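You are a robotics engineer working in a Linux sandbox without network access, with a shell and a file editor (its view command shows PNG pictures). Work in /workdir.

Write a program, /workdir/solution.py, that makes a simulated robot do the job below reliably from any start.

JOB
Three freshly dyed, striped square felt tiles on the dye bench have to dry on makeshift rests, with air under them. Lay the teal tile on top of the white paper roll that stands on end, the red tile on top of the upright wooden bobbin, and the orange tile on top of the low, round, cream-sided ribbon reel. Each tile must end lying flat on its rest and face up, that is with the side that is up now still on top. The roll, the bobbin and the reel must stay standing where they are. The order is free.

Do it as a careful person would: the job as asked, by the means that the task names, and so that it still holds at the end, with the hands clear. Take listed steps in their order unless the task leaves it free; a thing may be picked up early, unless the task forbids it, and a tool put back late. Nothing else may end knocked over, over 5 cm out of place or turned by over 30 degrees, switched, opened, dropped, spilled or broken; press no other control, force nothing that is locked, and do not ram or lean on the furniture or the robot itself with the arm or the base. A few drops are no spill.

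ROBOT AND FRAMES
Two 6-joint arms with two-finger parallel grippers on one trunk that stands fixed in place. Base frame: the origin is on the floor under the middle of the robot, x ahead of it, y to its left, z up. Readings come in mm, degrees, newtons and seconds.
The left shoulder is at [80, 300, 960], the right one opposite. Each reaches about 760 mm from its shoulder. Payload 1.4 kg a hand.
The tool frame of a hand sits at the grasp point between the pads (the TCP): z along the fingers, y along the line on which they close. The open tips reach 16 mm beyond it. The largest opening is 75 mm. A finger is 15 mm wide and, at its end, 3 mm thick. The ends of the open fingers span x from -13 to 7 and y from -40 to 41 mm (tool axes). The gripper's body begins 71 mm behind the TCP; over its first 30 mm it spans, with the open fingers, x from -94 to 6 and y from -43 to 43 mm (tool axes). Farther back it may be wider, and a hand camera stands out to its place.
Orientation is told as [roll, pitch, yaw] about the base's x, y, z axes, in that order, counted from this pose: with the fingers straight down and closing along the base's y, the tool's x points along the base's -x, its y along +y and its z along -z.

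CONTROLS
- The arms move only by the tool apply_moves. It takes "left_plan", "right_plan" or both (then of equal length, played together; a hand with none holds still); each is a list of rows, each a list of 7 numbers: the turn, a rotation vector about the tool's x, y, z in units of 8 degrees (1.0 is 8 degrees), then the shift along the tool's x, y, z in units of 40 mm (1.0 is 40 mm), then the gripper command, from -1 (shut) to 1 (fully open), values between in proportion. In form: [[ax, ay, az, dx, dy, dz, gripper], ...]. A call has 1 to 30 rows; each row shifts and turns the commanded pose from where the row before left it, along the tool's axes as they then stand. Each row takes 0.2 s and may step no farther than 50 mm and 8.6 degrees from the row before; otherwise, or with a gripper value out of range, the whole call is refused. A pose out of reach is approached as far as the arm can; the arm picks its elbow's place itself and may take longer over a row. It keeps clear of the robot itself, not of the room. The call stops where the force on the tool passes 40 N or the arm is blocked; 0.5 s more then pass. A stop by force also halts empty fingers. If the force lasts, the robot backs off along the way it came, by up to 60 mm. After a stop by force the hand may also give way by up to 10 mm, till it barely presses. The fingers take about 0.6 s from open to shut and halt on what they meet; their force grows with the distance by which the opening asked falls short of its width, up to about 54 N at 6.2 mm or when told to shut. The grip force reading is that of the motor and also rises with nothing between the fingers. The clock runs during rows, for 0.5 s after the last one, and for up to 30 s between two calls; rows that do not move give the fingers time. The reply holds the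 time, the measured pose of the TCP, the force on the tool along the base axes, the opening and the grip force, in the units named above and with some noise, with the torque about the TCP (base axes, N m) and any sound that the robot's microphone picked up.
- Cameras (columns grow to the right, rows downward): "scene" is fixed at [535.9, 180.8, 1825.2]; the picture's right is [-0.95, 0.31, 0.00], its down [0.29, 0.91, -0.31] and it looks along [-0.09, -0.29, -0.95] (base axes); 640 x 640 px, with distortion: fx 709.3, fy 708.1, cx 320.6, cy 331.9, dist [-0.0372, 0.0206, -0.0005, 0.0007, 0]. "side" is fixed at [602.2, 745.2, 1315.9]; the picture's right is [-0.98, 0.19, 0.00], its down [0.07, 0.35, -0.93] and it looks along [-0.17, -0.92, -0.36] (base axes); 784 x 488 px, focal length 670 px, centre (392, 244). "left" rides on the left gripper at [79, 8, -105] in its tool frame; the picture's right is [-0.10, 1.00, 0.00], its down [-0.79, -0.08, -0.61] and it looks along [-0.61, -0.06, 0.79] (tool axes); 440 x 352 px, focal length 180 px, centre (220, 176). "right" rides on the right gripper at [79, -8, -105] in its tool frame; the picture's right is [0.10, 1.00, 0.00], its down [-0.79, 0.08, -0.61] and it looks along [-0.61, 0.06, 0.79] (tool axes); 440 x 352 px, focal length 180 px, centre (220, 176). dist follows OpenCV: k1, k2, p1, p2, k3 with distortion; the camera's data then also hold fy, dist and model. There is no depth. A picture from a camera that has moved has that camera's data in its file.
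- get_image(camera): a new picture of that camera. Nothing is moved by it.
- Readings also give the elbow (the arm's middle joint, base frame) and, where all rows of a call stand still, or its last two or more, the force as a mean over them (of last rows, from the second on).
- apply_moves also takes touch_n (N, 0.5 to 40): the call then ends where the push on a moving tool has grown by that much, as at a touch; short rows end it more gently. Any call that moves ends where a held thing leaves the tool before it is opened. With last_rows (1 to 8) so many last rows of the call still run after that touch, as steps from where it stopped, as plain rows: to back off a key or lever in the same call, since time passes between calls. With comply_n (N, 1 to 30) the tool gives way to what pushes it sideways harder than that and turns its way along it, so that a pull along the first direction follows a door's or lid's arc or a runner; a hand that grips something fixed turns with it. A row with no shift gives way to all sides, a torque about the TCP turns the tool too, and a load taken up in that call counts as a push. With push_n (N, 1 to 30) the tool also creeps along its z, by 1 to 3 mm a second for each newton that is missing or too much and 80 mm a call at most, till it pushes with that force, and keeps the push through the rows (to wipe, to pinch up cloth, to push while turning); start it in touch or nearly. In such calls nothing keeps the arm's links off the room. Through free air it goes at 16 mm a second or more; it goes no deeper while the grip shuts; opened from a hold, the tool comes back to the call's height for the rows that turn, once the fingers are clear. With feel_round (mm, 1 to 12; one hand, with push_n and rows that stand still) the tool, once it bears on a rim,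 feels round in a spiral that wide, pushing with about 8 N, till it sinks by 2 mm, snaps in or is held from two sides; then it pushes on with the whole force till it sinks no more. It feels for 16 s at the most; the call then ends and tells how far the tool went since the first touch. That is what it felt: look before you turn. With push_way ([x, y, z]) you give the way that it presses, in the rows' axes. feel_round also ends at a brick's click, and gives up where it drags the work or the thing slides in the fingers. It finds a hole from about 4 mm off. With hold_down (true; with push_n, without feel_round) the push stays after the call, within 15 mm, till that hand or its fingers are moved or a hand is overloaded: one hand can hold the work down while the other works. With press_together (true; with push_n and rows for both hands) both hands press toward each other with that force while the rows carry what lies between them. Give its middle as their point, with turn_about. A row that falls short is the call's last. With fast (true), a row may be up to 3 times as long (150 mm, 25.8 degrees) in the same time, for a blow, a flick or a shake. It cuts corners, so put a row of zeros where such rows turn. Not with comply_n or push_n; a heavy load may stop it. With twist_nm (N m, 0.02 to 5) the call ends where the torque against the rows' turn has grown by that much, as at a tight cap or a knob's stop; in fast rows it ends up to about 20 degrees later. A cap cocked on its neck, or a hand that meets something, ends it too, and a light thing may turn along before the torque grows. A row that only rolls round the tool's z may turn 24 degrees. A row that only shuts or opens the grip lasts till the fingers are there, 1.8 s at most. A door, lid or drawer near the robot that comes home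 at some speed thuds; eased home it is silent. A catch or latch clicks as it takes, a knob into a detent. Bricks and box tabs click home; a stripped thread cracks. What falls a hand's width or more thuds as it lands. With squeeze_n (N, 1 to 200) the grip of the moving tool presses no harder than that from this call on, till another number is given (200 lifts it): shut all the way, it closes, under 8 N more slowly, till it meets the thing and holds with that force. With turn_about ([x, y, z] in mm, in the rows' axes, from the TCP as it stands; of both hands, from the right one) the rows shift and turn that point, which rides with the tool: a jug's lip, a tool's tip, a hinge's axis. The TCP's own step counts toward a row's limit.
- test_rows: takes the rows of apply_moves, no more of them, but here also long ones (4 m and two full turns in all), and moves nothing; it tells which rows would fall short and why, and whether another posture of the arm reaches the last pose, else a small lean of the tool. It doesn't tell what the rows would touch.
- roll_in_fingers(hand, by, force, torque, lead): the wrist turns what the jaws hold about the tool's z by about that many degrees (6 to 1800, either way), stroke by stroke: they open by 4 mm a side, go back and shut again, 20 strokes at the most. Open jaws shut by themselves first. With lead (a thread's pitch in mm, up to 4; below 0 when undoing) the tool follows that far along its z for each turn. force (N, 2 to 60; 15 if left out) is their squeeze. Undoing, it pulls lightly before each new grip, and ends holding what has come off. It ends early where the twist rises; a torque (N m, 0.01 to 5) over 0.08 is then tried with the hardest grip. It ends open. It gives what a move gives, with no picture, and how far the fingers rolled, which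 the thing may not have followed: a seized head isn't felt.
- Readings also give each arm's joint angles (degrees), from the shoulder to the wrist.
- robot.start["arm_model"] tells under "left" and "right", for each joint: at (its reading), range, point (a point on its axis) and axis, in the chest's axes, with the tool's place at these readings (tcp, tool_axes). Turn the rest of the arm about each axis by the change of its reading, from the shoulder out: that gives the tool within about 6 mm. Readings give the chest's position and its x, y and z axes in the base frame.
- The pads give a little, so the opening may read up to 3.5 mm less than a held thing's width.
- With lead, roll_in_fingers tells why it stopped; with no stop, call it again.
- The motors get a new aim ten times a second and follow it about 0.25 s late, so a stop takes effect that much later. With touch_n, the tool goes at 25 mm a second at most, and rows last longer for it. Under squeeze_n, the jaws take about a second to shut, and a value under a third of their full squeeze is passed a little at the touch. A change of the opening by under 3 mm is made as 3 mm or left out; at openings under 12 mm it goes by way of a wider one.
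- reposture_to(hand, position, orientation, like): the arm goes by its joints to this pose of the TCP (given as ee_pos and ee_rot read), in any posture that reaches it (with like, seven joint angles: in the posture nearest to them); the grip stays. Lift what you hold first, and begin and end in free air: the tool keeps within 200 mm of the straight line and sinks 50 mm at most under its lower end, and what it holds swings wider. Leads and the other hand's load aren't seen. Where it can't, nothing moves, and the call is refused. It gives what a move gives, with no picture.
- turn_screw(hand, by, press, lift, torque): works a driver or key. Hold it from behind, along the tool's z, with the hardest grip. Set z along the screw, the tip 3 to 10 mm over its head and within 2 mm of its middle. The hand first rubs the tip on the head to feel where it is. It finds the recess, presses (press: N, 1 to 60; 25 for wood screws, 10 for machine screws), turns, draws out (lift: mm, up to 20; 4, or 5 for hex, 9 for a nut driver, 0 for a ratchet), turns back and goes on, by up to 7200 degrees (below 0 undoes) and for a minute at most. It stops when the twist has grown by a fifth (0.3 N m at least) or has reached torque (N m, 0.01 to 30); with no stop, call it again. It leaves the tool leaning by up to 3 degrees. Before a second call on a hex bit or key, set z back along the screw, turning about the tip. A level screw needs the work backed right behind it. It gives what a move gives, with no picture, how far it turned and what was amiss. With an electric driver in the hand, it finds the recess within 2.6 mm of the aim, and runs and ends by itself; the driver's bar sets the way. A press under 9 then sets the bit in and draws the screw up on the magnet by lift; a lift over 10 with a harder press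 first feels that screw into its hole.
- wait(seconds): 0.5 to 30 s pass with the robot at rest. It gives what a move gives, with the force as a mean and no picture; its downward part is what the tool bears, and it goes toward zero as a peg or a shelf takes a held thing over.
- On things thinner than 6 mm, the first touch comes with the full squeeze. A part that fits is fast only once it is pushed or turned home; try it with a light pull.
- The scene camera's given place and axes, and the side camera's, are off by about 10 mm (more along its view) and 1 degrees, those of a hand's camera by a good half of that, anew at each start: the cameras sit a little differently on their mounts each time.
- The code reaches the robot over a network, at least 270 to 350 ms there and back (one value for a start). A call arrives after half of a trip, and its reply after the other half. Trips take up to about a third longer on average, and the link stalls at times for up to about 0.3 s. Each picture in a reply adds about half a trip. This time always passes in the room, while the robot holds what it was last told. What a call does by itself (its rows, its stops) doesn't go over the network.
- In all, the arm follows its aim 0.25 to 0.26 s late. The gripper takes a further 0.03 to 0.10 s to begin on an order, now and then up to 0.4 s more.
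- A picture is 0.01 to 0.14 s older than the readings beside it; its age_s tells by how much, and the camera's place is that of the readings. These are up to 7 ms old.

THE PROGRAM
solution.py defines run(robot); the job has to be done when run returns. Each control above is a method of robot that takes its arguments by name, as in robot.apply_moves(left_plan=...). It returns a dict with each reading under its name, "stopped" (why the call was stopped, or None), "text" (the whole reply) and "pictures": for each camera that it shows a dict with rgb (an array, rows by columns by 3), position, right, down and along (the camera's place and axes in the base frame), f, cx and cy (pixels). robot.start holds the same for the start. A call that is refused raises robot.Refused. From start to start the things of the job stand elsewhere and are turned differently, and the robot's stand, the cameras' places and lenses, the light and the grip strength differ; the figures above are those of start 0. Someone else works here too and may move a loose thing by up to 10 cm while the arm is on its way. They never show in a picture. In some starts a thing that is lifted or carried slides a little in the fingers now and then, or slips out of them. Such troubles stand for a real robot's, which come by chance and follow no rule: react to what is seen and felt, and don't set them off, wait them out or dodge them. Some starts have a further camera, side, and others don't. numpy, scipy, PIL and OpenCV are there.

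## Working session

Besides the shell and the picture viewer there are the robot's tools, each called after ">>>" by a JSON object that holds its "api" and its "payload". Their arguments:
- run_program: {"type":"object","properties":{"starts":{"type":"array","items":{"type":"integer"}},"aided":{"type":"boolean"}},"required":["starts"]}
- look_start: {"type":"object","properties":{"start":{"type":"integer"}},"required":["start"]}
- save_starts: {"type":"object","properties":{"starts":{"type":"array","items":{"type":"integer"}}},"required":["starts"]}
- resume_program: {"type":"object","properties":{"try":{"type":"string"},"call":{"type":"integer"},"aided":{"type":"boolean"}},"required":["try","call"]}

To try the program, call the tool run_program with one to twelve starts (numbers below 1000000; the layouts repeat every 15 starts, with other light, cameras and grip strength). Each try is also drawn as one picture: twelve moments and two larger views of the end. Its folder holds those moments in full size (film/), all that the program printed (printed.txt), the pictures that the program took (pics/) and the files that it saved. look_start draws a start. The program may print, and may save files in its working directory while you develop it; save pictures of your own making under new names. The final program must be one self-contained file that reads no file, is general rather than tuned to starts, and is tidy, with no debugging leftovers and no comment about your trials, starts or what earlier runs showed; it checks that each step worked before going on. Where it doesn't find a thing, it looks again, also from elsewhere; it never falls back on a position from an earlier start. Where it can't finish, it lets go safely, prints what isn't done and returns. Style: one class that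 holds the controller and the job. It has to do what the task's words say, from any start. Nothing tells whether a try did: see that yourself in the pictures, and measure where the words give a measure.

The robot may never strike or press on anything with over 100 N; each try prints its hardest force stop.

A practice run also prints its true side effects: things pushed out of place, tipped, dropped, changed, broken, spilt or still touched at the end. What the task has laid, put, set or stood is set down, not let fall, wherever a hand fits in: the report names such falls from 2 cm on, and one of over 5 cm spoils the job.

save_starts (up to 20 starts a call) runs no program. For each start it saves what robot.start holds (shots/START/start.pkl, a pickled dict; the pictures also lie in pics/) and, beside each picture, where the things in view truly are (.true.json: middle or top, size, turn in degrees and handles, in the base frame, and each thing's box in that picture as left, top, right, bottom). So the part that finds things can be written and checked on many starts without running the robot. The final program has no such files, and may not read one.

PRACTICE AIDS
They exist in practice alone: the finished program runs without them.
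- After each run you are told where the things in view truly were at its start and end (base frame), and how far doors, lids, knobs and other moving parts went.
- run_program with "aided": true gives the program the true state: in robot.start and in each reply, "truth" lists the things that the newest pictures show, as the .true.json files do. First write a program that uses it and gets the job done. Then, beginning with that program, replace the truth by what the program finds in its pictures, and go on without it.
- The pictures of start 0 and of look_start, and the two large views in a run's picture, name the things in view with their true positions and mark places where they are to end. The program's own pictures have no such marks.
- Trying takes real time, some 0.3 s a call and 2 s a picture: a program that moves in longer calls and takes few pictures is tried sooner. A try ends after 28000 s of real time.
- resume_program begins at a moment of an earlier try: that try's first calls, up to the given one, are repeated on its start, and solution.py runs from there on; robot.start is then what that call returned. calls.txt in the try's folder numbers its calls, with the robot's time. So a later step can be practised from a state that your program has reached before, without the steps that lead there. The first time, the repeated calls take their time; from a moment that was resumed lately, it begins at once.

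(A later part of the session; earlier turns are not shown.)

>>> {"api": "run_program", "payload": {"starts": [23,25,26,27,38,39,40,41,42,43], "aided": true}}

```text
start 23: the program ran to its end; ended at 423 s after 198 calls; force stops 0; side effects: none; picture: runs/021_start23/film.png
truly, at the start (base frame, mm): felted coaster middle [439.0, -290.0, 883.0], turned -71.0 degrees; spare till roll middle [633.0, -178.0, 905.0], turned -108.0 degrees; felted coaster middle [479.0, -73.0, 883.0], turned 51.0 degrees; wooden bobbin middle [596.0, -25.0, 915.0], turned 178.0 degrees; felted coaster middle [392.0, 259.0, 883.0], turned -179.0 degrees; ribbon reel middle [641.0, 102.0, 893.0], turned 45.0 degrees; sponge middle [420.0, -550.0, 896.0]; wool skein middle [410.0, 450.0, 900.0], turned 90.0 degrees; wool skein middle [475.0, 450.0, 900.0], turned 90.0 degrees; indigo vat start key middle [556.0, 275.0, 929.0], slid to -0.0 (shut 0.0, open 6.0); dye bench undyed drawer middle [530.0, 300.0, 743.0], slid to 0.0 (shut 0.0, open 328.0); indigo vat power switch middle [555.0, 470.0, 929.0], turned to -12.0 degrees (shut -12.0, open 12.0); dye bench indigo drawer middle [530.0, 300.0, 618.0], slid to 0.0 (shut 0.0, open 328.0); drying cabinet door middle [537.0, -425.0, 1093.0], turned to 0.0 degrees (shut 0.0, open 105.0); indigo vat middle [670.0, 370.0, 965.0], turned -90.0 degrees; indigo vat lid middle [699.0, 370.0, 1057.0], turned to -0.0 degrees (shut 0.0, open 95.0)
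truly, at the end (base frame, mm): felted coaster middle [633.0, -176.0, 933.0], turned -17.0 degrees; spare till roll middle [633.0, -178.0, 905.0], turned -108.0 degrees; felted coaster middle [594.0, -27.0, 953.0], turned 87.0 degrees; wooden bobbin middle [596.0, -25.0, 915.0], turned 178.0 degrees; felted coaster middle [641.0, 102.0, 909.0], turned 133.0 degrees; ribbon reel middle [641.0, 102.0, 893.0], turned 45.0 degrees; wool skein middle [410.0, 450.0, 900.0], turned 90.0 degrees; wool skein middle [475.0, 450.0, 900.0], turned 90.0 degrees; sponge middle [420.0, -550.0, 896.0]; drying cabinet door middle [537.0, -425.0, 1093.0], turned to 0.0 degrees (shut 0.0, open 105.0); indigo vat start key middle [556.0, 275.0, 929.0], slid to -0.0 (shut 0.0, open 6.0); indigo vat power switch middle [555.0, 470.0, 929.0], turned to -12.0 degrees (shut -12.0, open 12.0); dye bench undyed drawer middle [530.0, 300.0, 743.0], slid to 0.0 (shut 0.0, open 328.0)
truly, parts that move: indigo vat start key slides from 0 (shut) to 6 (open) mm: -0 at the start, -0 to -0 on the way, -0 at the end; dye bench undyed drawer slides from 0 (shut) to 328 (open) mm: 0 at the start, 0 to 0 on the way, 0 at the end; indigo vat power switch turns from -12 (shut) to 12 (open) degrees: -12 at the start, -12 to -12 on the way, -12 at the end; dye bench indigo drawer slides from 0 (shut) to 328 (open) mm: 0 at the start, 0 to 0 on the way, 0 at the end; drying cabinet door turns from 0 (shut) to 105 (open) degrees: 0 at the start, 0 to 0 on the way, 0 at the end; indigo vat lid turns from 0 (shut) to 95 (open) degrees: -0 at the start, -0 to -0 on the way, -0 at the end; drying cabinet power switch turns from -12 (shut) to 12 (open) degrees: -12 at the start, -12 to -12 on the way, -12 at the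 end
The teal tile: the right arm stopped: out of reach.
The teal tile: the right arm stopped: out of reach.
The teal tile: the right arm stopped: out of reach.

start 25: the program ran to its end; ended at 331 s after 163 calls; force stops 0; side effects: none; picture: runs/021_start25/film.png
truly, at the start (base frame, mm): felted coaster middle [434.0, -134.0, 883.0], turned -22.0 degrees; spare till roll middle [575.0, -120.0, 905.0], turned 90.0 degrees; felted coaster middle [450.0, 9.0, 883.0], turned 2.0 degrees; wooden bobbin middle [590.0, -5.0, 915.0], turned 44.0 degrees; felted coaster middle [393.0, 241.0, 883.0], turned 52.0 degrees; ribbon reel middle [599.0, 187.0, 893.0], turned -176.0 degrees; wool skein middle [410.0, 500.0, 900.0], turned 90.0 degrees; sponge middle [420.0, -500.0, 896.0]; indigo vat start key middle [556.0, 325.0, 929.0], slid to -0.0 (shut 0.0, open 6.0); wool skein middle [475.0, 500.0, 900.0], turned 90.0 degrees; dye bench undyed drawer middle [530.0, 350.0, 743.0], slid to 0.0 (shut 0.0, open 328.0); drying cabinet door middle [537.0, -375.0, 1093.0], turned to 0.0 degrees (shut 0.0, open 105.0); indigo vat power switch middle [555.0, 520.0, 929.0], turned to -12.0 degrees (shut -12.0, open 12.0); dye bench indigo drawer middle [530.0, 350.0, 618.0], slid to 0.0 (shut 0.0, open 328.0); indigo vat middle [670.0, 420.0, 965.0], turned -90.0 degrees; indigo vat lid middle [699.0, 420.0, 1057.0], turned to -0.0 degrees (shut 0.0, open 95.0)
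truly, at the end (base frame, mm): felted coaster middle [575.0, -119.0, 933.0], turned 15.0 degrees; spare till roll middle [575.0, -120.0, 905.0], turned 90.0 degrees; felted coaster middle [590.0, -4.0, 953.0], turned 16.0 degrees; wooden bobbin middle [590.0, -5.0, 915.0], turned 44.0 degrees; felted coaster middle [596.0, 186.0, 909.0], turned 18.0 degrees; ribbon reel middle [599.0, 187.0, 893.0], turned -176.0 degrees; wool skein middle [410.0, 500.0, 900.0], turned 90.0 degrees; sponge middle [420.0, -500.0, 896.0]; wool skein middle [475.0, 500.0, 900.0], turned 90.0 degrees; drying cabinet door middle [537.0, -375.0, 1093.0], turned to 0.0 degrees (shut 0.0, open 105.0); indigo vat start key middle [556.0, 325.0, 929.0], slid to -0.0 (shut 0.0, open 6.0); indigo vat power switch middle [555.0, 520.0, 929.0], turned to -12.0 degrees (shut -12.0, open 12.0); dye bench undyed drawer middle [530.0, 350.0, 743.0], slid to 0.0 (shut 0.0, open 328.0)
truly, parts that move: indigo vat start key slides from 0 (shut) to 6 (open) mm: -0 at the start, -0 to -0 on the way, -0 at the end; dye bench undyed drawer slides from 0 (shut) to 328 (open) mm: 0 at the start, 0 to 0 on the way, 0 at the end; drying cabinet door turns from 0 (shut) to 105 (open) degrees: 0 at the start, 0 to 0 on the way, 0 at the end; indigo vat power switch turns from -12 (shut) to 12 (open) degrees: -12 at the start, -12 to -12 on the way, -12 at the end; dye bench indigo drawer slides from 0 (shut) to 328 (open) mm: 0 at the start, 0 to 0 on the way, 0 at the end; indigo vat lid turns from 0 (shut) to 95 (open) degrees: -0 at the start, -0 to -0 on the way, -0 at the end; drying cabinet start key slides from 0 (shut) to 6 (open) mm: -0 at the start, -0 to -0 on the way, -0 at the end; drying cabinet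 power switch turns from -12 (shut) to 12 (open) degrees: -12 at the start, -12 to -12 on the way, -12 at the end

start 26: the program ran to its end; ended at 330 s after 160 calls; force stops 0; side effects: none; picture: runs/021_start26/film.png
truly, at the start (base frame, mm): felted coaster middle [416.0, -280.0, 883.0], turned 15.0 degrees; spare till roll middle [569.0, -176.0, 905.0], turned -145.0 degrees; felted coaster middle [389.0, -30.0, 883.0], turned 100.0 degrees; wooden bobbin middle [588.0, -57.0, 915.0], turned 179.0 degrees; felted coaster middle [373.0, 160.0, 883.0], turned 91.0 degrees; ribbon reel middle [629.0, 127.0, 893.0], turned 149.0 degrees; wool skein middle [410.0, 450.0, 900.0], turned 90.0 degrees; wool skein middle [475.0, 450.0, 900.0], turned 90.0 degrees; indigo vat start key middle [556.0, 275.0, 929.0], slid to -0.0 (shut 0.0, open 6.0); dye bench undyed drawer middle [530.0, 300.0, 743.0], slid to 0.0 (shut 0.0, open 328.0); sponge middle [420.0, -550.0, 896.0]; indigo vat power switch middle [555.0, 470.0, 929.0], turned to -12.0 degrees (shut -12.0, open 12.0); drying cabinet door middle [537.0, -425.0, 1093.0], turned to 0.0 degrees (shut 0.0, open 105.0); dye bench indigo drawer middle [530.0, 300.0, 618.0], slid to 0.0 (shut 0.0, open 328.0); indigo vat middle [670.0, 370.0, 965.0], turned -90.0 degrees; indigo vat lid middle [699.0, 370.0, 1057.0], turned to -0.0 degrees (shut 0.0, open 95.0)
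truly, at the end (base frame, mm): felted coaster middle [568.0, -174.0, 933.0], turned 85.0 degrees; spare till roll middle [569.0, -176.0, 905.0], turned -146.0 degrees; felted coaster middle [587.0, -56.0, 953.0], turned 103.0 degrees; wooden bobbin middle [588.0, -57.0, 915.0], turned 179.0 degrees; felted coaster middle [629.0, 128.0, 909.0], turned 143.0 degrees; ribbon reel middle [629.0, 127.0, 893.0], turned 149.0 degrees; wool skein middle [410.0, 450.0, 900.0], turned 90.0 degrees; wool skein middle [475.0, 450.0, 900.0], turned 90.0 degrees; sponge middle [420.0, -550.0, 896.0]; drying cabinet door middle [537.0, -425.0, 1093.0], turned to 0.0 degrees (shut 0.0, open 105.0); indigo vat start key middle [556.0, 275.0, 929.0], slid to -0.0 (shut 0.0, open 6.0); indigo vat power switch middle [555.0, 470.0, 929.0], turned to -12.0 degrees (shut -12.0, open 12.0)
truly, parts that move: indigo vat start key slides from 0 (shut) to 6 (open) mm: -0 at the start, -0 to -0 on the way, -0 at the end; dye bench undyed drawer slides from 0 (shut) to 328 (open) mm: 0 at the start, 0 to 0 on the way, 0 at the end; indigo vat power switch turns from -12 (shut) to 12 (open) degrees: -12 at the start, -12 to -12 on the way, -12 at the end; drying cabinet door turns from 0 (shut) to 105 (open) degrees: 0 at the start, 0 to 0 on the way, 0 at the end; dye bench indigo drawer slides from 0 (shut) to 328 (open) mm: 0 at the start, 0 to 0 on the way, 0 at the end; indigo vat lid turns from 0 (shut) to 95 (open) degrees: -0 at the start, -0 to -0 on the way, -0 at the end; drying cabinet start key slides from 0 (shut) to 6 (open) mm: -0 at the start, -0 to -0 on the way, -0 at the end; drying cabinet power switch turns from -12 (shut) to 12 (open) degrees: -12 at the start, -12 to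 -12 on the way, -12 at the end

start 27: the program ran to its end; ended at 320 s after 157 calls; force stops 0; side effects: none; picture: runs/021_start27/film.png
truly, at the start (base frame, mm): felted coaster middle [468.0, -229.0, 883.0], turned 54.0 degrees; spare till roll middle [626.0, -122.0, 905.0], turned -160.0 degrees; felted coaster middle [446.0, -35.0, 883.0], turned 178.0 degrees; wooden bobbin middle [640.0, 23.0, 915.0], turned 137.0 degrees; felted coaster middle [460.0, 248.0, 883.0], turned -93.0 degrees; ribbon reel middle [657.0, 220.0, 893.0], turned 101.0 degrees; wool skein middle [460.0, 500.0, 900.0], turned 90.0 degrees; sponge middle [470.0, -500.0, 896.0]; wool skein middle [525.0, 500.0, 900.0], turned 90.0 degrees; indigo vat start key middle [606.0, 325.0, 929.0], slid to -0.0 (shut 0.0, open 6.0); dye bench undyed drawer middle [580.0, 350.0, 743.0], slid to 0.0 (shut 0.0, open 328.0); drying cabinet door middle [587.0, -375.0, 1093.0], turned to 0.0 degrees (shut 0.0, open 105.0); indigo vat power switch middle [605.0, 520.0, 929.0], turned to -12.0 degrees (shut -12.0, open 12.0); dye bench indigo drawer middle [580.0, 350.0, 618.0], slid to 0.0 (shut 0.0, open 328.0); indigo vat middle [720.0, 420.0, 965.0], turned -90.0 degrees
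truly, at the end (base frame, mm): felted coaster middle [626.0, -119.0, 933.0], turned 95.0 degrees; spare till roll middle [626.0, -122.0, 905.0], turned -160.0 degrees; felted coaster middle [641.0, 22.0, 953.0], turned -176.0 degrees; wooden bobbin middle [640.0, 23.0, 915.0], turned 137.0 degrees; felted coaster middle [656.0, 217.0, 909.0], turned -88.0 degrees; ribbon reel middle [657.0, 220.0, 893.0], turned 101.0 degrees; wool skein middle [460.0, 500.0, 900.0], turned 90.0 degrees; sponge middle [470.0, -500.0, 896.0]; wool skein middle [525.0, 500.0, 900.0], turned 90.0 degrees; drying cabinet door middle [587.0, -375.0, 1093.0], turned to 0.0 degrees (shut 0.0, open 105.0); indigo vat start key middle [606.0, 325.0, 929.0], slid to -0.0 (shut 0.0, open 6.0)
truly, parts that move: indigo vat start key slides from 0 (shut) to 6 (open) mm: -0 at the start, -0 to -0 on the way, -0 at the end; dye bench undyed drawer slides from 0 (shut) to 328 (open) mm: 0 at the start, 0 to 0 on the way, 0 at the end; drying cabinet door turns from 0 (shut) to 105 (open) degrees: 0 at the start, 0 to 0 on the way, 0 at the end; indigo vat power switch turns from -12 (shut) to 12 (open) degrees: -12 at the start, -12 to -12 on the way, -12 at the end; dye bench indigo drawer slides from 0 (shut) to 328 (open) mm: 0 at the start, 0 to 0 on the way, 0 at the end; indigo vat lid turns from 0 (shut) to 95 (open) degrees: -0 at the start, -0 to -0 on the way, -0 at the end; drying cabinet start key slides from 0 (shut) to 6 (open) mm: -0 at the start, -0 to -0 on the way, -0 at the end; drying cabinet power switch turns from -12 (shut) to 12 (open) degrees: -12 at the start, -12 to -12 on the way, -12 at the end

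start 38: the program ran to its end; ended at 394 s after 176 calls; force stops 0; side effects: none; picture: runs/021_start38/film.png
truly, at the start (base frame, mm): felted coaster middle [439.0, -290.0, 883.0], turned -71.0 degrees; spare till roll middle [633.0, -178.0, 905.0], turned -108.0 degrees; felted coaster middle [479.0, -73.0, 883.0], turned 51.0 degrees; wooden bobbin middle [596.0, -25.0, 915.0], turned 178.0 degrees; felted coaster middle [392.0, 259.0, 883.0], turned -179.0 degrees; ribbon reel middle [641.0, 102.0, 893.0], turned 45.0 degrees; sponge middle [420.0, -550.0, 896.0]; wool skein middle [410.0, 450.0, 900.0], turned 90.0 degrees; wool skein middle [475.0, 450.0, 900.0], turned 90.0 degrees; indigo vat start key middle [556.0, 275.0, 929.0], slid to -0.0 (shut 0.0, open 6.0); dye bench undyed drawer middle [530.0, 300.0, 743.0], slid to 0.0 (shut 0.0, open 328.0); indigo vat power switch middle [555.0, 470.0, 929.0], turned to -12.0 degrees (shut -12.0, open 12.0); dye bench indigo drawer middle [530.0, 300.0, 618.0], slid to 0.0 (shut 0.0, open 328.0); drying cabinet door middle [537.0, -425.0, 1093.0], turned to 0.0 degrees (shut 0.0, open 105.0); indigo vat middle [670.0, 370.0, 965.0], turned -90.0 degrees; indigo vat lid middle [699.0, 370.0, 1057.0], turned to -0.0 degrees (shut 0.0, open 95.0)
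truly, at the end (base frame, mm): felted coaster middle [631.0, -177.0, 933.0], turned -16.0 degrees; spare till roll middle [633.0, -178.0, 905.0], turned -108.0 degrees; felted coaster middle [595.0, -26.0, 953.0], turned 83.0 degrees; wooden bobbin middle [596.0, -25.0, 915.0], turned 178.0 degrees; felted coaster middle [641.0, 101.0, 909.0], turned 130.0 degrees; ribbon reel middle [641.0, 102.0, 893.0], turned 45.0 degrees; wool skein middle [410.0, 450.0, 900.0], turned 90.0 degrees; wool skein middle [475.0, 450.0, 900.0], turned 90.0 degrees; sponge middle [420.0, -550.0, 896.0]; drying cabinet door middle [537.0, -425.0, 1093.0], turned to 0.0 degrees (shut 0.0, open 105.0); indigo vat start key middle [556.0, 275.0, 929.0], slid to -0.0 (shut 0.0, open 6.0); indigo vat power switch middle [555.0, 470.0, 929.0], turned to -12.0 degrees (shut -12.0, open 12.0); dye bench undyed drawer middle [530.0, 300.0, 743.0], slid to 0.0 (shut 0.0, open 328.0)
truly, parts that move: indigo vat start key slides from 0 (shut) to 6 (open) mm: -0 at the start, -0 to -0 on the way, -0 at the end; dye bench undyed drawer slides from 0 (shut) to 328 (open) mm: 0 at the start, 0 to 0 on the way, 0 at the end; indigo vat power switch turns from -12 (shut) to 12 (open) degrees: -12 at the start, -12 to -12 on the way, -12 at the end; dye bench indigo drawer slides from 0 (shut) to 328 (open) mm: 0 at the start, 0 to 0 on the way, 0 at the end; drying cabinet door turns from 0 (shut) to 105 (open) degrees: 0 at the start, 0 to 0 on the way, 0 at the end; indigo vat lid turns from 0 (shut) to 95 (open) degrees: -0 at the start, -0 to -0 on the way, -0 at the end; drying cabinet power switch turns from -12 (shut) to 12 (open) degrees: -12 at the start, -12 to -12 on the way, -12 at the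 end
The teal tile: the right arm stopped: out of reach.
The teal tile: the right arm stopped: out of reach.
The teal tile: the right arm stopped: out of reach.

start 39: the program ran to its end; ended at 334 s after 156 calls; force stops 0; side effects: none; picture: runs/021_start39/film.png
truly, at the start (base frame, mm): felted coaster middle [509.0, -292.0, 883.0], turned 4.0 degrees; spare till roll middle [690.0, -191.0, 905.0], turned -19.0 degrees; felted coaster middle [497.0, -45.0, 883.0], turned -58.0 degrees; wooden bobbin middle [671.0, -36.0, 915.0], turned -126.0 degrees; felted coaster middle [439.0, 170.0, 883.0], turned -135.0 degrees; ribbon reel middle [629.0, 121.0, 893.0], turned -31.0 degrees; wool skein middle [460.0, 450.0, 900.0], turned 90.0 degrees; wool skein middle [525.0, 450.0, 900.0], turned 90.0 degrees; sponge middle [470.0, -550.0, 896.0]; indigo vat start key middle [606.0, 275.0, 929.0], slid to -0.0 (shut 0.0, open 6.0); dye bench undyed drawer middle [580.0, 300.0, 743.0], slid to 0.0 (shut 0.0, open 328.0); indigo vat power switch middle [605.0, 470.0, 929.0], turned to -12.0 degrees (shut -12.0, open 12.0); drying cabinet door middle [587.0, -425.0, 1093.0], turned to 0.0 degrees (shut 0.0, open 105.0); dye bench indigo drawer middle [580.0, 300.0, 618.0], slid to 0.0 (shut 0.0, open 328.0); indigo vat middle [720.0, 370.0, 965.0], turned -90.0 degrees
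truly, at the end (base frame, mm): felted coaster middle [686.0, -192.0, 933.0], turned 2.0 degrees; spare till roll middle [690.0, -191.0, 905.0], turned -19.0 degrees; felted coaster middle [664.0, -35.0, 953.0], turned -10.0 degrees; wooden bobbin middle [671.0, -36.0, 915.0], turned -126.0 degrees; felted coaster middle [626.0, 120.0, 909.0], turned -151.0 degrees; ribbon reel middle [629.0, 121.0, 893.0], turned -31.0 degrees; wool skein middle [460.0, 450.0, 900.0], turned 90.0 degrees; sponge middle [470.0, -550.0, 896.0]; wool skein middle [525.0, 450.0, 900.0], turned 90.0 degrees; drying cabinet door middle [587.0, -425.0, 1093.0], turned to 0.0 degrees (shut 0.0, open 105.0); indigo vat start key middle [606.0, 275.0, 929.0], slid to -0.0 (shut 0.0, open 6.0); indigo vat power switch middle [605.0, 470.0, 929.0], turned to -12.0 degrees (shut -12.0, open 12.0)
truly, parts that move: indigo vat start key slides from 0 (shut) to 6 (open) mm: -0 at the start, -0 to -0 on the way, -0 at the end; dye bench undyed drawer slides from 0 (shut) to 328 (open) mm: 0 at the start, 0 to 0 on the way, 0 at the end; indigo vat power switch turns from -12 (shut) to 12 (open) degrees: -12 at the start, -12 to -12 on the way, -12 at the end; drying cabinet door turns from 0 (shut) to 105 (open) degrees: 0 at the start, 0 to 0 on the way, 0 at the end; dye bench indigo drawer slides from 0 (shut) to 328 (open) mm: 0 at the start, 0 to 0 on the way, 0 at the end; indigo vat lid turns from 0 (shut) to 95 (open) degrees: -0 at the start, -0 to -0 on the way, -0 at the end

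start 40: the program ran to its end; ended at 320 s after 157 calls; force stops 0; side effects: none; picture: runs/021_start40/film.png
truly, at the start (base frame, mm): felted coaster middle [434.0, -134.0, 883.0], turned -22.0 degrees; spare till roll middle [575.0, -120.0, 905.0], turned 90.0 degrees; felted coaster middle [450.0, 9.0, 883.0], turned 2.0 degrees; wooden bobbin middle [590.0, -5.0, 915.0], turned 44.0 degrees; felted coaster middle [393.0, 241.0, 883.0], turned 52.0 degrees; ribbon reel middle [599.0, 187.0, 893.0], turned -176.0 degrees; wool skein middle [410.0, 500.0, 900.0], turned 90.0 degrees; sponge middle [420.0, -500.0, 896.0]; indigo vat start key middle [556.0, 325.0, 929.0], slid to -0.0 (shut 0.0, open 6.0); wool skein middle [475.0, 500.0, 900.0], turned 90.0 degrees; dye bench undyed drawer middle [530.0, 350.0, 743.0], slid to 0.0 (shut 0.0, open 328.0); drying cabinet door middle [537.0, -375.0, 1093.0], turned to 0.0 degrees (shut 0.0, open 105.0); indigo vat power switch middle [555.0, 520.0, 929.0], turned to -12.0 degrees (shut -12.0, open 12.0); dye bench indigo drawer middle [530.0, 350.0, 618.0], slid to 0.0 (shut 0.0, open 328.0); indigo vat middle [670.0, 420.0, 965.0], turned -90.0 degrees; indigo vat lid middle [699.0, 420.0, 1057.0], turned to -0.0 degrees (shut 0.0, open 95.0)
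truly, at the end (base frame, mm): felted coaster middle [575.0, -121.0, 933.0], turned 17.0 degrees; spare till roll middle [575.0, -120.0, 905.0], turned 90.0 degrees; felted coaster middle [589.0, -4.0, 953.0], turned 10.0 degrees; wooden bobbin middle [590.0, -5.0, 915.0], turned 44.0 degrees; felted coaster middle [599.0, 186.0, 909.0], turned 30.0 degrees; ribbon reel middle [599.0, 187.0, 893.0], turned -176.0 degrees; sponge middle [420.0, -500.0, 896.0]; wool skein middle [410.0, 500.0, 900.0], turned 90.0 degrees; wool skein middle [475.0, 500.0, 900.0], turned 90.0 degrees; drying cabinet door middle [537.0, -375.0, 1093.0], turned to 0.0 degrees (shut 0.0, open 105.0); indigo vat start key middle [556.0, 325.0, 929.0], slid to -0.0 (shut 0.0, open 6.0); indigo vat power switch middle [555.0, 520.0, 929.0], turned to -12.0 degrees (shut -12.0, open 12.0); dye bench undyed drawer middle [530.0, 350.0, 743.0], slid to 0.0 (shut 0.0, open 328.0)
truly, parts that move: indigo vat start key slides from 0 (shut) to 6 (open) mm: -0 at the start, -0 to -0 on the way, -0 at the end; dye bench undyed drawer slides from 0 (shut) to 328 (open) mm: 0 at the start, 0 to 0 on the way, 0 at the end; drying cabinet door turns from 0 (shut) to 105 (open) degrees: 0 at the start, 0 to 0 on the way, 0 at the end; indigo vat power switch turns from -12 (shut) to 12 (open) degrees: -12 at the start, -12 to -12 on the way, -12 at the end; dye bench indigo drawer slides from 0 (shut) to 328 (open) mm: 0 at the start, 0 to 0 on the way, 0 at the end; indigo vat lid turns from 0 (shut) to 95 (open) degrees: -0 at the start, -0 to -0 on the way, -0 at the end; drying cabinet start key slides from 0 (shut) to 6 (open) mm: -0 at the start, -0 to -0 on the way, -0 at the end; drying cabinet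 power switch turns from -12 (shut) to 12 (open) degrees: -12 at the start, -12 to -12 on the way, -12 at the end

start 41: the program ran to its end; ended at 327 s after 155 calls; force stops 0; side effects: none; picture: runs/021_start41/film.png
truly, at the start (base frame, mm): felted coaster middle [416.0, -280.0, 883.0], turned 15.0 degrees; spare till roll middle [569.0, -176.0, 905.0], turned -145.0 degrees; felted coaster middle [389.0, -30.0, 883.0], turned 100.0 degrees; wooden bobbin middle [588.0, -57.0, 915.0], turned 179.0 degrees; felted coaster middle [373.0, 160.0, 883.0], turned 91.0 degrees; ribbon reel middle [629.0, 127.0, 893.0], turned 149.0 degrees; wool skein middle [410.0, 450.0, 900.0], turned 90.0 degrees; wool skein middle [475.0, 450.0, 900.0], turned 90.0 degrees; indigo vat start key middle [556.0, 275.0, 929.0], slid to -0.0 (shut 0.0, open 6.0); dye bench undyed drawer middle [530.0, 300.0, 743.0], slid to 0.0 (shut 0.0, open 328.0); sponge middle [420.0, -550.0, 896.0]; indigo vat power switch middle [555.0, 470.0, 929.0], turned to -12.0 degrees (shut -12.0, open 12.0); drying cabinet door middle [537.0, -425.0, 1093.0], turned to 0.0 degrees (shut 0.0, open 105.0); dye bench indigo drawer middle [530.0, 300.0, 618.0], slid to 0.0 (shut 0.0, open 328.0); indigo vat middle [670.0, 370.0, 965.0], turned -90.0 degrees; indigo vat lid middle [699.0, 370.0, 1057.0], turned to -0.0 degrees (shut 0.0, open 95.0)
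truly, at the end (base frame, mm): felted coaster middle [568.0, -175.0, 933.0], turned 88.0 degrees; spare till roll middle [569.0, -176.0, 905.0], turned -146.0 degrees; felted coaster middle [587.0, -56.0, 953.0], turned 102.0 degrees; wooden bobbin middle [588.0, -57.0, 915.0], turned 179.0 degrees; felted coaster middle [627.0, 127.0, 909.0], turned 141.0 degrees; ribbon reel middle [629.0, 127.0, 893.0], turned 149.0 degrees; wool skein middle [410.0, 450.0, 900.0], turned 90.0 degrees; wool skein middle [475.0, 450.0, 900.0], turned 90.0 degrees; sponge middle [420.0, -550.0, 896.0]; drying cabinet door middle [537.0, -425.0, 1093.0], turned to 0.0 degrees (shut 0.0, open 105.0); indigo vat start key middle [556.0, 275.0, 929.0], slid to -0.0 (shut 0.0, open 6.0); indigo vat power switch middle [555.0, 470.0, 929.0], turned to -12.0 degrees (shut -12.0, open 12.0); dye bench undyed drawer middle [530.0, 300.0, 743.0], slid to 0.0 (shut 0.0, open 328.0)
truly, parts that move: indigo vat start key slides from 0 (shut) to 6 (open) mm: -0 at the start, -0 to -0 on the way, -0 at the end; dye bench undyed drawer slides from 0 (shut) to 328 (open) mm: 0 at the start, 0 to 0 on the way, 0 at the end; indigo vat power switch turns from -12 (shut) to 12 (open) degrees: -12 at the start, -12 to -12 on the way, -12 at the end; drying cabinet door turns from 0 (shut) to 105 (open) degrees: 0 at the start, 0 to 0 on the way, 0 at the end; dye bench indigo drawer slides from 0 (shut) to 328 (open) mm: 0 at the start, 0 to 0 on the way, 0 at the end; indigo vat lid turns from 0 (shut) to 95 (open) degrees: -0 at the start, -0 to -0 on the way, -0 at the end; drying cabinet start key slides from 0 (shut) to 6 (open) mm: -0 at the start, -0 to -0 on the way, -0 at the end; drying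 cabinet power switch turns from -12 (shut) to 12 (open) degrees: -12 at the start, -12 to -12 on the way, -12 at the end

start 42: the program ran to its end; ended at 309 s after 150 calls; force stops 0; side effects: none; picture: runs/021_start42/film.png
truly, at the start (base frame, mm): felted coaster middle [468.0, -229.0, 883.0], turned 54.0 degrees; spare till roll middle [626.0, -122.0, 905.0], turned -160.0 degrees; felted coaster middle [446.0, -35.0, 883.0], turned 178.0 degrees; wooden bobbin middle [640.0, 23.0, 915.0], turned 137.0 degrees; felted coaster middle [460.0, 248.0, 883.0], turned -93.0 degrees; ribbon reel middle [657.0, 220.0, 893.0], turned 101.0 degrees; wool skein middle [460.0, 500.0, 900.0], turned 90.0 degrees; sponge middle [470.0, -500.0, 896.0]; wool skein middle [525.0, 500.0, 900.0], turned 90.0 degrees; indigo vat start key middle [606.0, 325.0, 929.0], slid to -0.0 (shut 0.0, open 6.0); dye bench undyed drawer middle [580.0, 350.0, 743.0], slid to 0.0 (shut 0.0, open 328.0); drying cabinet door middle [587.0, -375.0, 1093.0], turned to 0.0 degrees (shut 0.0, open 105.0); indigo vat power switch middle [605.0, 520.0, 929.0], turned to -12.0 degrees (shut -12.0, open 12.0); dye bench indigo drawer middle [580.0, 350.0, 618.0], slid to 0.0 (shut 0.0, open 328.0); indigo vat middle [720.0, 420.0, 965.0], turned -90.0 degrees
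truly, at the end (base frame, mm): felted coaster middle [627.0, -122.0, 933.0], turned 96.0 degrees; spare till roll middle [626.0, -122.0, 905.0], turned -160.0 degrees; felted coaster middle [641.0, 23.0, 953.0], turned -176.0 degrees; wooden bobbin middle [640.0, 23.0, 915.0], turned 138.0 degrees; felted coaster middle [657.0, 218.0, 909.0], turned -91.0 degrees; ribbon reel middle [657.0, 220.0, 893.0], turned 101.0 degrees; wool skein middle [460.0, 500.0, 900.0], turned 90.0 degrees; sponge middle [470.0, -500.0, 896.0]; wool skein middle [525.0, 500.0, 900.0], turned 90.0 degrees; drying cabinet door middle [587.0, -375.0, 1093.0], turned to 0.0 degrees (shut 0.0, open 105.0); indigo vat start key middle [606.0, 325.0, 929.0], slid to -0.0 (shut 0.0, open 6.0)
truly, parts that move: indigo vat start key slides from 0 (shut) to 6 (open) mm: -0 at the start, -0 to -0 on the way, -0 at the end; dye bench undyed drawer slides from 0 (shut) to 328 (open) mm: 0 at the start, 0 to 0 on the way, 0 at the end; drying cabinet door turns from 0 (shut) to 105 (open) degrees: 0 at the start, 0 to 0 on the way, 0 at the end; indigo vat power switch turns from -12 (shut) to 12 (open) degrees: -12 at the start, -12 to -12 on the way, -12 at the end; dye bench indigo drawer slides from 0 (shut) to 328 (open) mm: 0 at the start, 0 to 0 on the way, 0 at the end; indigo vat lid turns from 0 (shut) to 95 (open) degrees: -0 at the start, -0 to -0 on the way, -0 at the end; drying cabinet start key slides from 0 (shut) to 6 (open) mm: -0 at the start, -0 to -0 on the way, -0 at the end; drying cabinet power switch turns from -12 (shut) to 12 (open) degrees: -12 at the start, -12 to -12 on the way, -12 at the end

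start 43: the program ran to its end; ended at 363 s after 161 calls; force stops 0; side effects: none; picture: runs/021_start43/film.png
truly, at the start (base frame, mm): felted coaster middle [427.0, -244.0, 883.0], turned -92.0 degrees; spare till roll middle [617.0, -147.0, 905.0], turned -39.0 degrees; felted coaster middle [493.0, -56.0, 883.0], turned -130.0 degrees; wooden bobbin middle [690.0, -155.0, 915.0], turned -96.0 degrees; felted coaster middle [471.0, 224.0, 883.0], turned -6.0 degrees; ribbon reel middle [686.0, 67.0, 893.0], turned 146.0 degrees; wool skein middle [460.0, 450.0, 900.0], turned 90.0 degrees; wool skein middle [525.0, 450.0, 900.0], turned 90.0 degrees; sponge middle [470.0, -550.0, 896.0]; indigo vat start key middle [606.0, 275.0, 929.0], slid to -0.0 (shut 0.0, open 6.0); dye bench undyed drawer middle [580.0, 300.0, 743.0], slid to 0.0 (shut 0.0, open 328.0); indigo vat power switch middle [605.0, 470.0, 929.0], turned to -12.0 degrees (shut -12.0, open 12.0); drying cabinet door middle [587.0, -425.0, 1093.0], turned to 0.0 degrees (shut 0.0, open 105.0); dye bench indigo drawer middle [580.0, 300.0, 618.0], slid to 0.0 (shut 0.0, open 328.0); indigo vat middle [720.0, 370.0, 965.0], turned -90.0 degrees
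truly, at the end (base frame, mm): felted coaster middle [606.0, -146.0, 933.0], turned -103.0 degrees; spare till roll middle [617.0, -147.0, 905.0], turned -39.0 degrees; felted coaster middle [691.0, -152.0, 953.0], turned 143.0 degrees; wooden bobbin middle [690.0, -155.0, 915.0], turned -96.0 degrees; felted coaster middle [687.0, 67.0, 909.0], turned -75.0 degrees; ribbon reel middle [686.0, 67.0, 893.0], turned 146.0 degrees; wool skein middle [460.0, 450.0, 900.0], turned 90.0 degrees; sponge middle [470.0, -550.0, 896.0]; wool skein middle [525.0, 450.0, 900.0], turned 90.0 degrees; drying cabinet door middle [587.0, -425.0, 1093.0], turned to 0.0 degrees (shut 0.0, open 105.0); indigo vat start key middle [606.0, 275.0, 929.0], slid to -0.0 (shut 0.0, open 6.0)
truly, parts that move: indigo vat start key slides from 0 (shut) to 6 (open) mm: -0 at the start, -0 to -0 on the way, -0 at the end; dye bench undyed drawer slides from 0 (shut) to 328 (open) mm: 0 at the start, 0 to 0 on the way, 0 at the end; indigo vat power switch turns from -12 (shut) to 12 (open) degrees: -12 at the start, -12 to -12 on the way, -12 at the end; drying cabinet door turns from 0 (shut) to 105 (open) degrees: 0 at the start, 0 to 0 on the way, 0 at the end; dye bench indigo drawer slides from 0 (shut) to 328 (open) mm: 0 at the start, 0 to 0 on the way, 0 at the end; indigo vat lid turns from 0 (shut) to 95 (open) degrees: -0 at the start, -0 to -0 on the way, -0 at the end; dye bench cochineal drawer slides from 0 (shut) to 328 (open) mm: 0 at the start, 0 to 0 on the way, 0 at the end
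```

```bash
cd /workdir && ls && ls runs | tail -20 && grep -n '!!\|STROKE\|SETBACK' runs/021_start38/dbg.txt | head -40; cat runs/021_start38/printed.txt | head -40
```

```text
a2.pkl
a2.py
a3.py
a4.py
a5.py
core.py
cs.py
d1.py
d2.py
d3.py
d4.py
devsol.py
e.py
e1.py
e2.py
e3.py
e4.py
e5.py
ed.py
explib.py
kin.py
lab.py
lg.py
mk.sh
mont.py
pics
pl.py
rp.py
runs
scene_true.pkl
seq.py
shots
solution.py
src
src_015
start0
t1.py
t2.py
t3.py
t4.py
t5.py
t6.py
t7.py
t8.py
t9.py
tt.py
v
vis0.py
017_start29
017_start30
017_start31
017_start32
017_start33
017_start34
017_start35
017_start36
017_start37
021_start23
021_start25
021_start26
021_start27
021_start38
021_start39
021_start40
021_start41
021_start42
021_start43
tmp
38:STROKE orange left dx=18.4 dy=-2.0 lean=11.7 roll=-55.1 cost=0.7
74:STROKE teal right dx=19.5 dy=-0.5 lean=22.7 roll=87.5 cost=1.6
91:  !! 85 None {'right hand out of reach, approached as far as the arm can': "row 2 (row 2: the arm would meet the robot's body; short by 4.0 mm and 0.0 degrees)"}
92:SETBACK The teal tile the right arm stopped: out of reach
96:  !! 90 None {'right hand out of reach, approached as far as the arm can': "row 10 (row 10: the arm would meet the robot's body; short by 7.0 mm and 0.0 degrees)"}
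97:SETBACK The teal tile the right arm stopped: out of reach
101:  !! 95 None {'right hand out of reach, approached as far as the arm can': "row 8 (row 8: the arm would meet the robot's body; short by 5.0 mm and 0.0 degrees)"}
102:SETBACK The teal tile the right arm stopped: out of reach
105:STROKE red right dx=31.5 dy=0.6 lean=12.1 roll=51.3 cost=1.4
The teal tile: the right arm stopped: out of reach.
The teal tile: the right arm stopped: out of reach.
The teal tile: the right arm stopped: out of reach.
```

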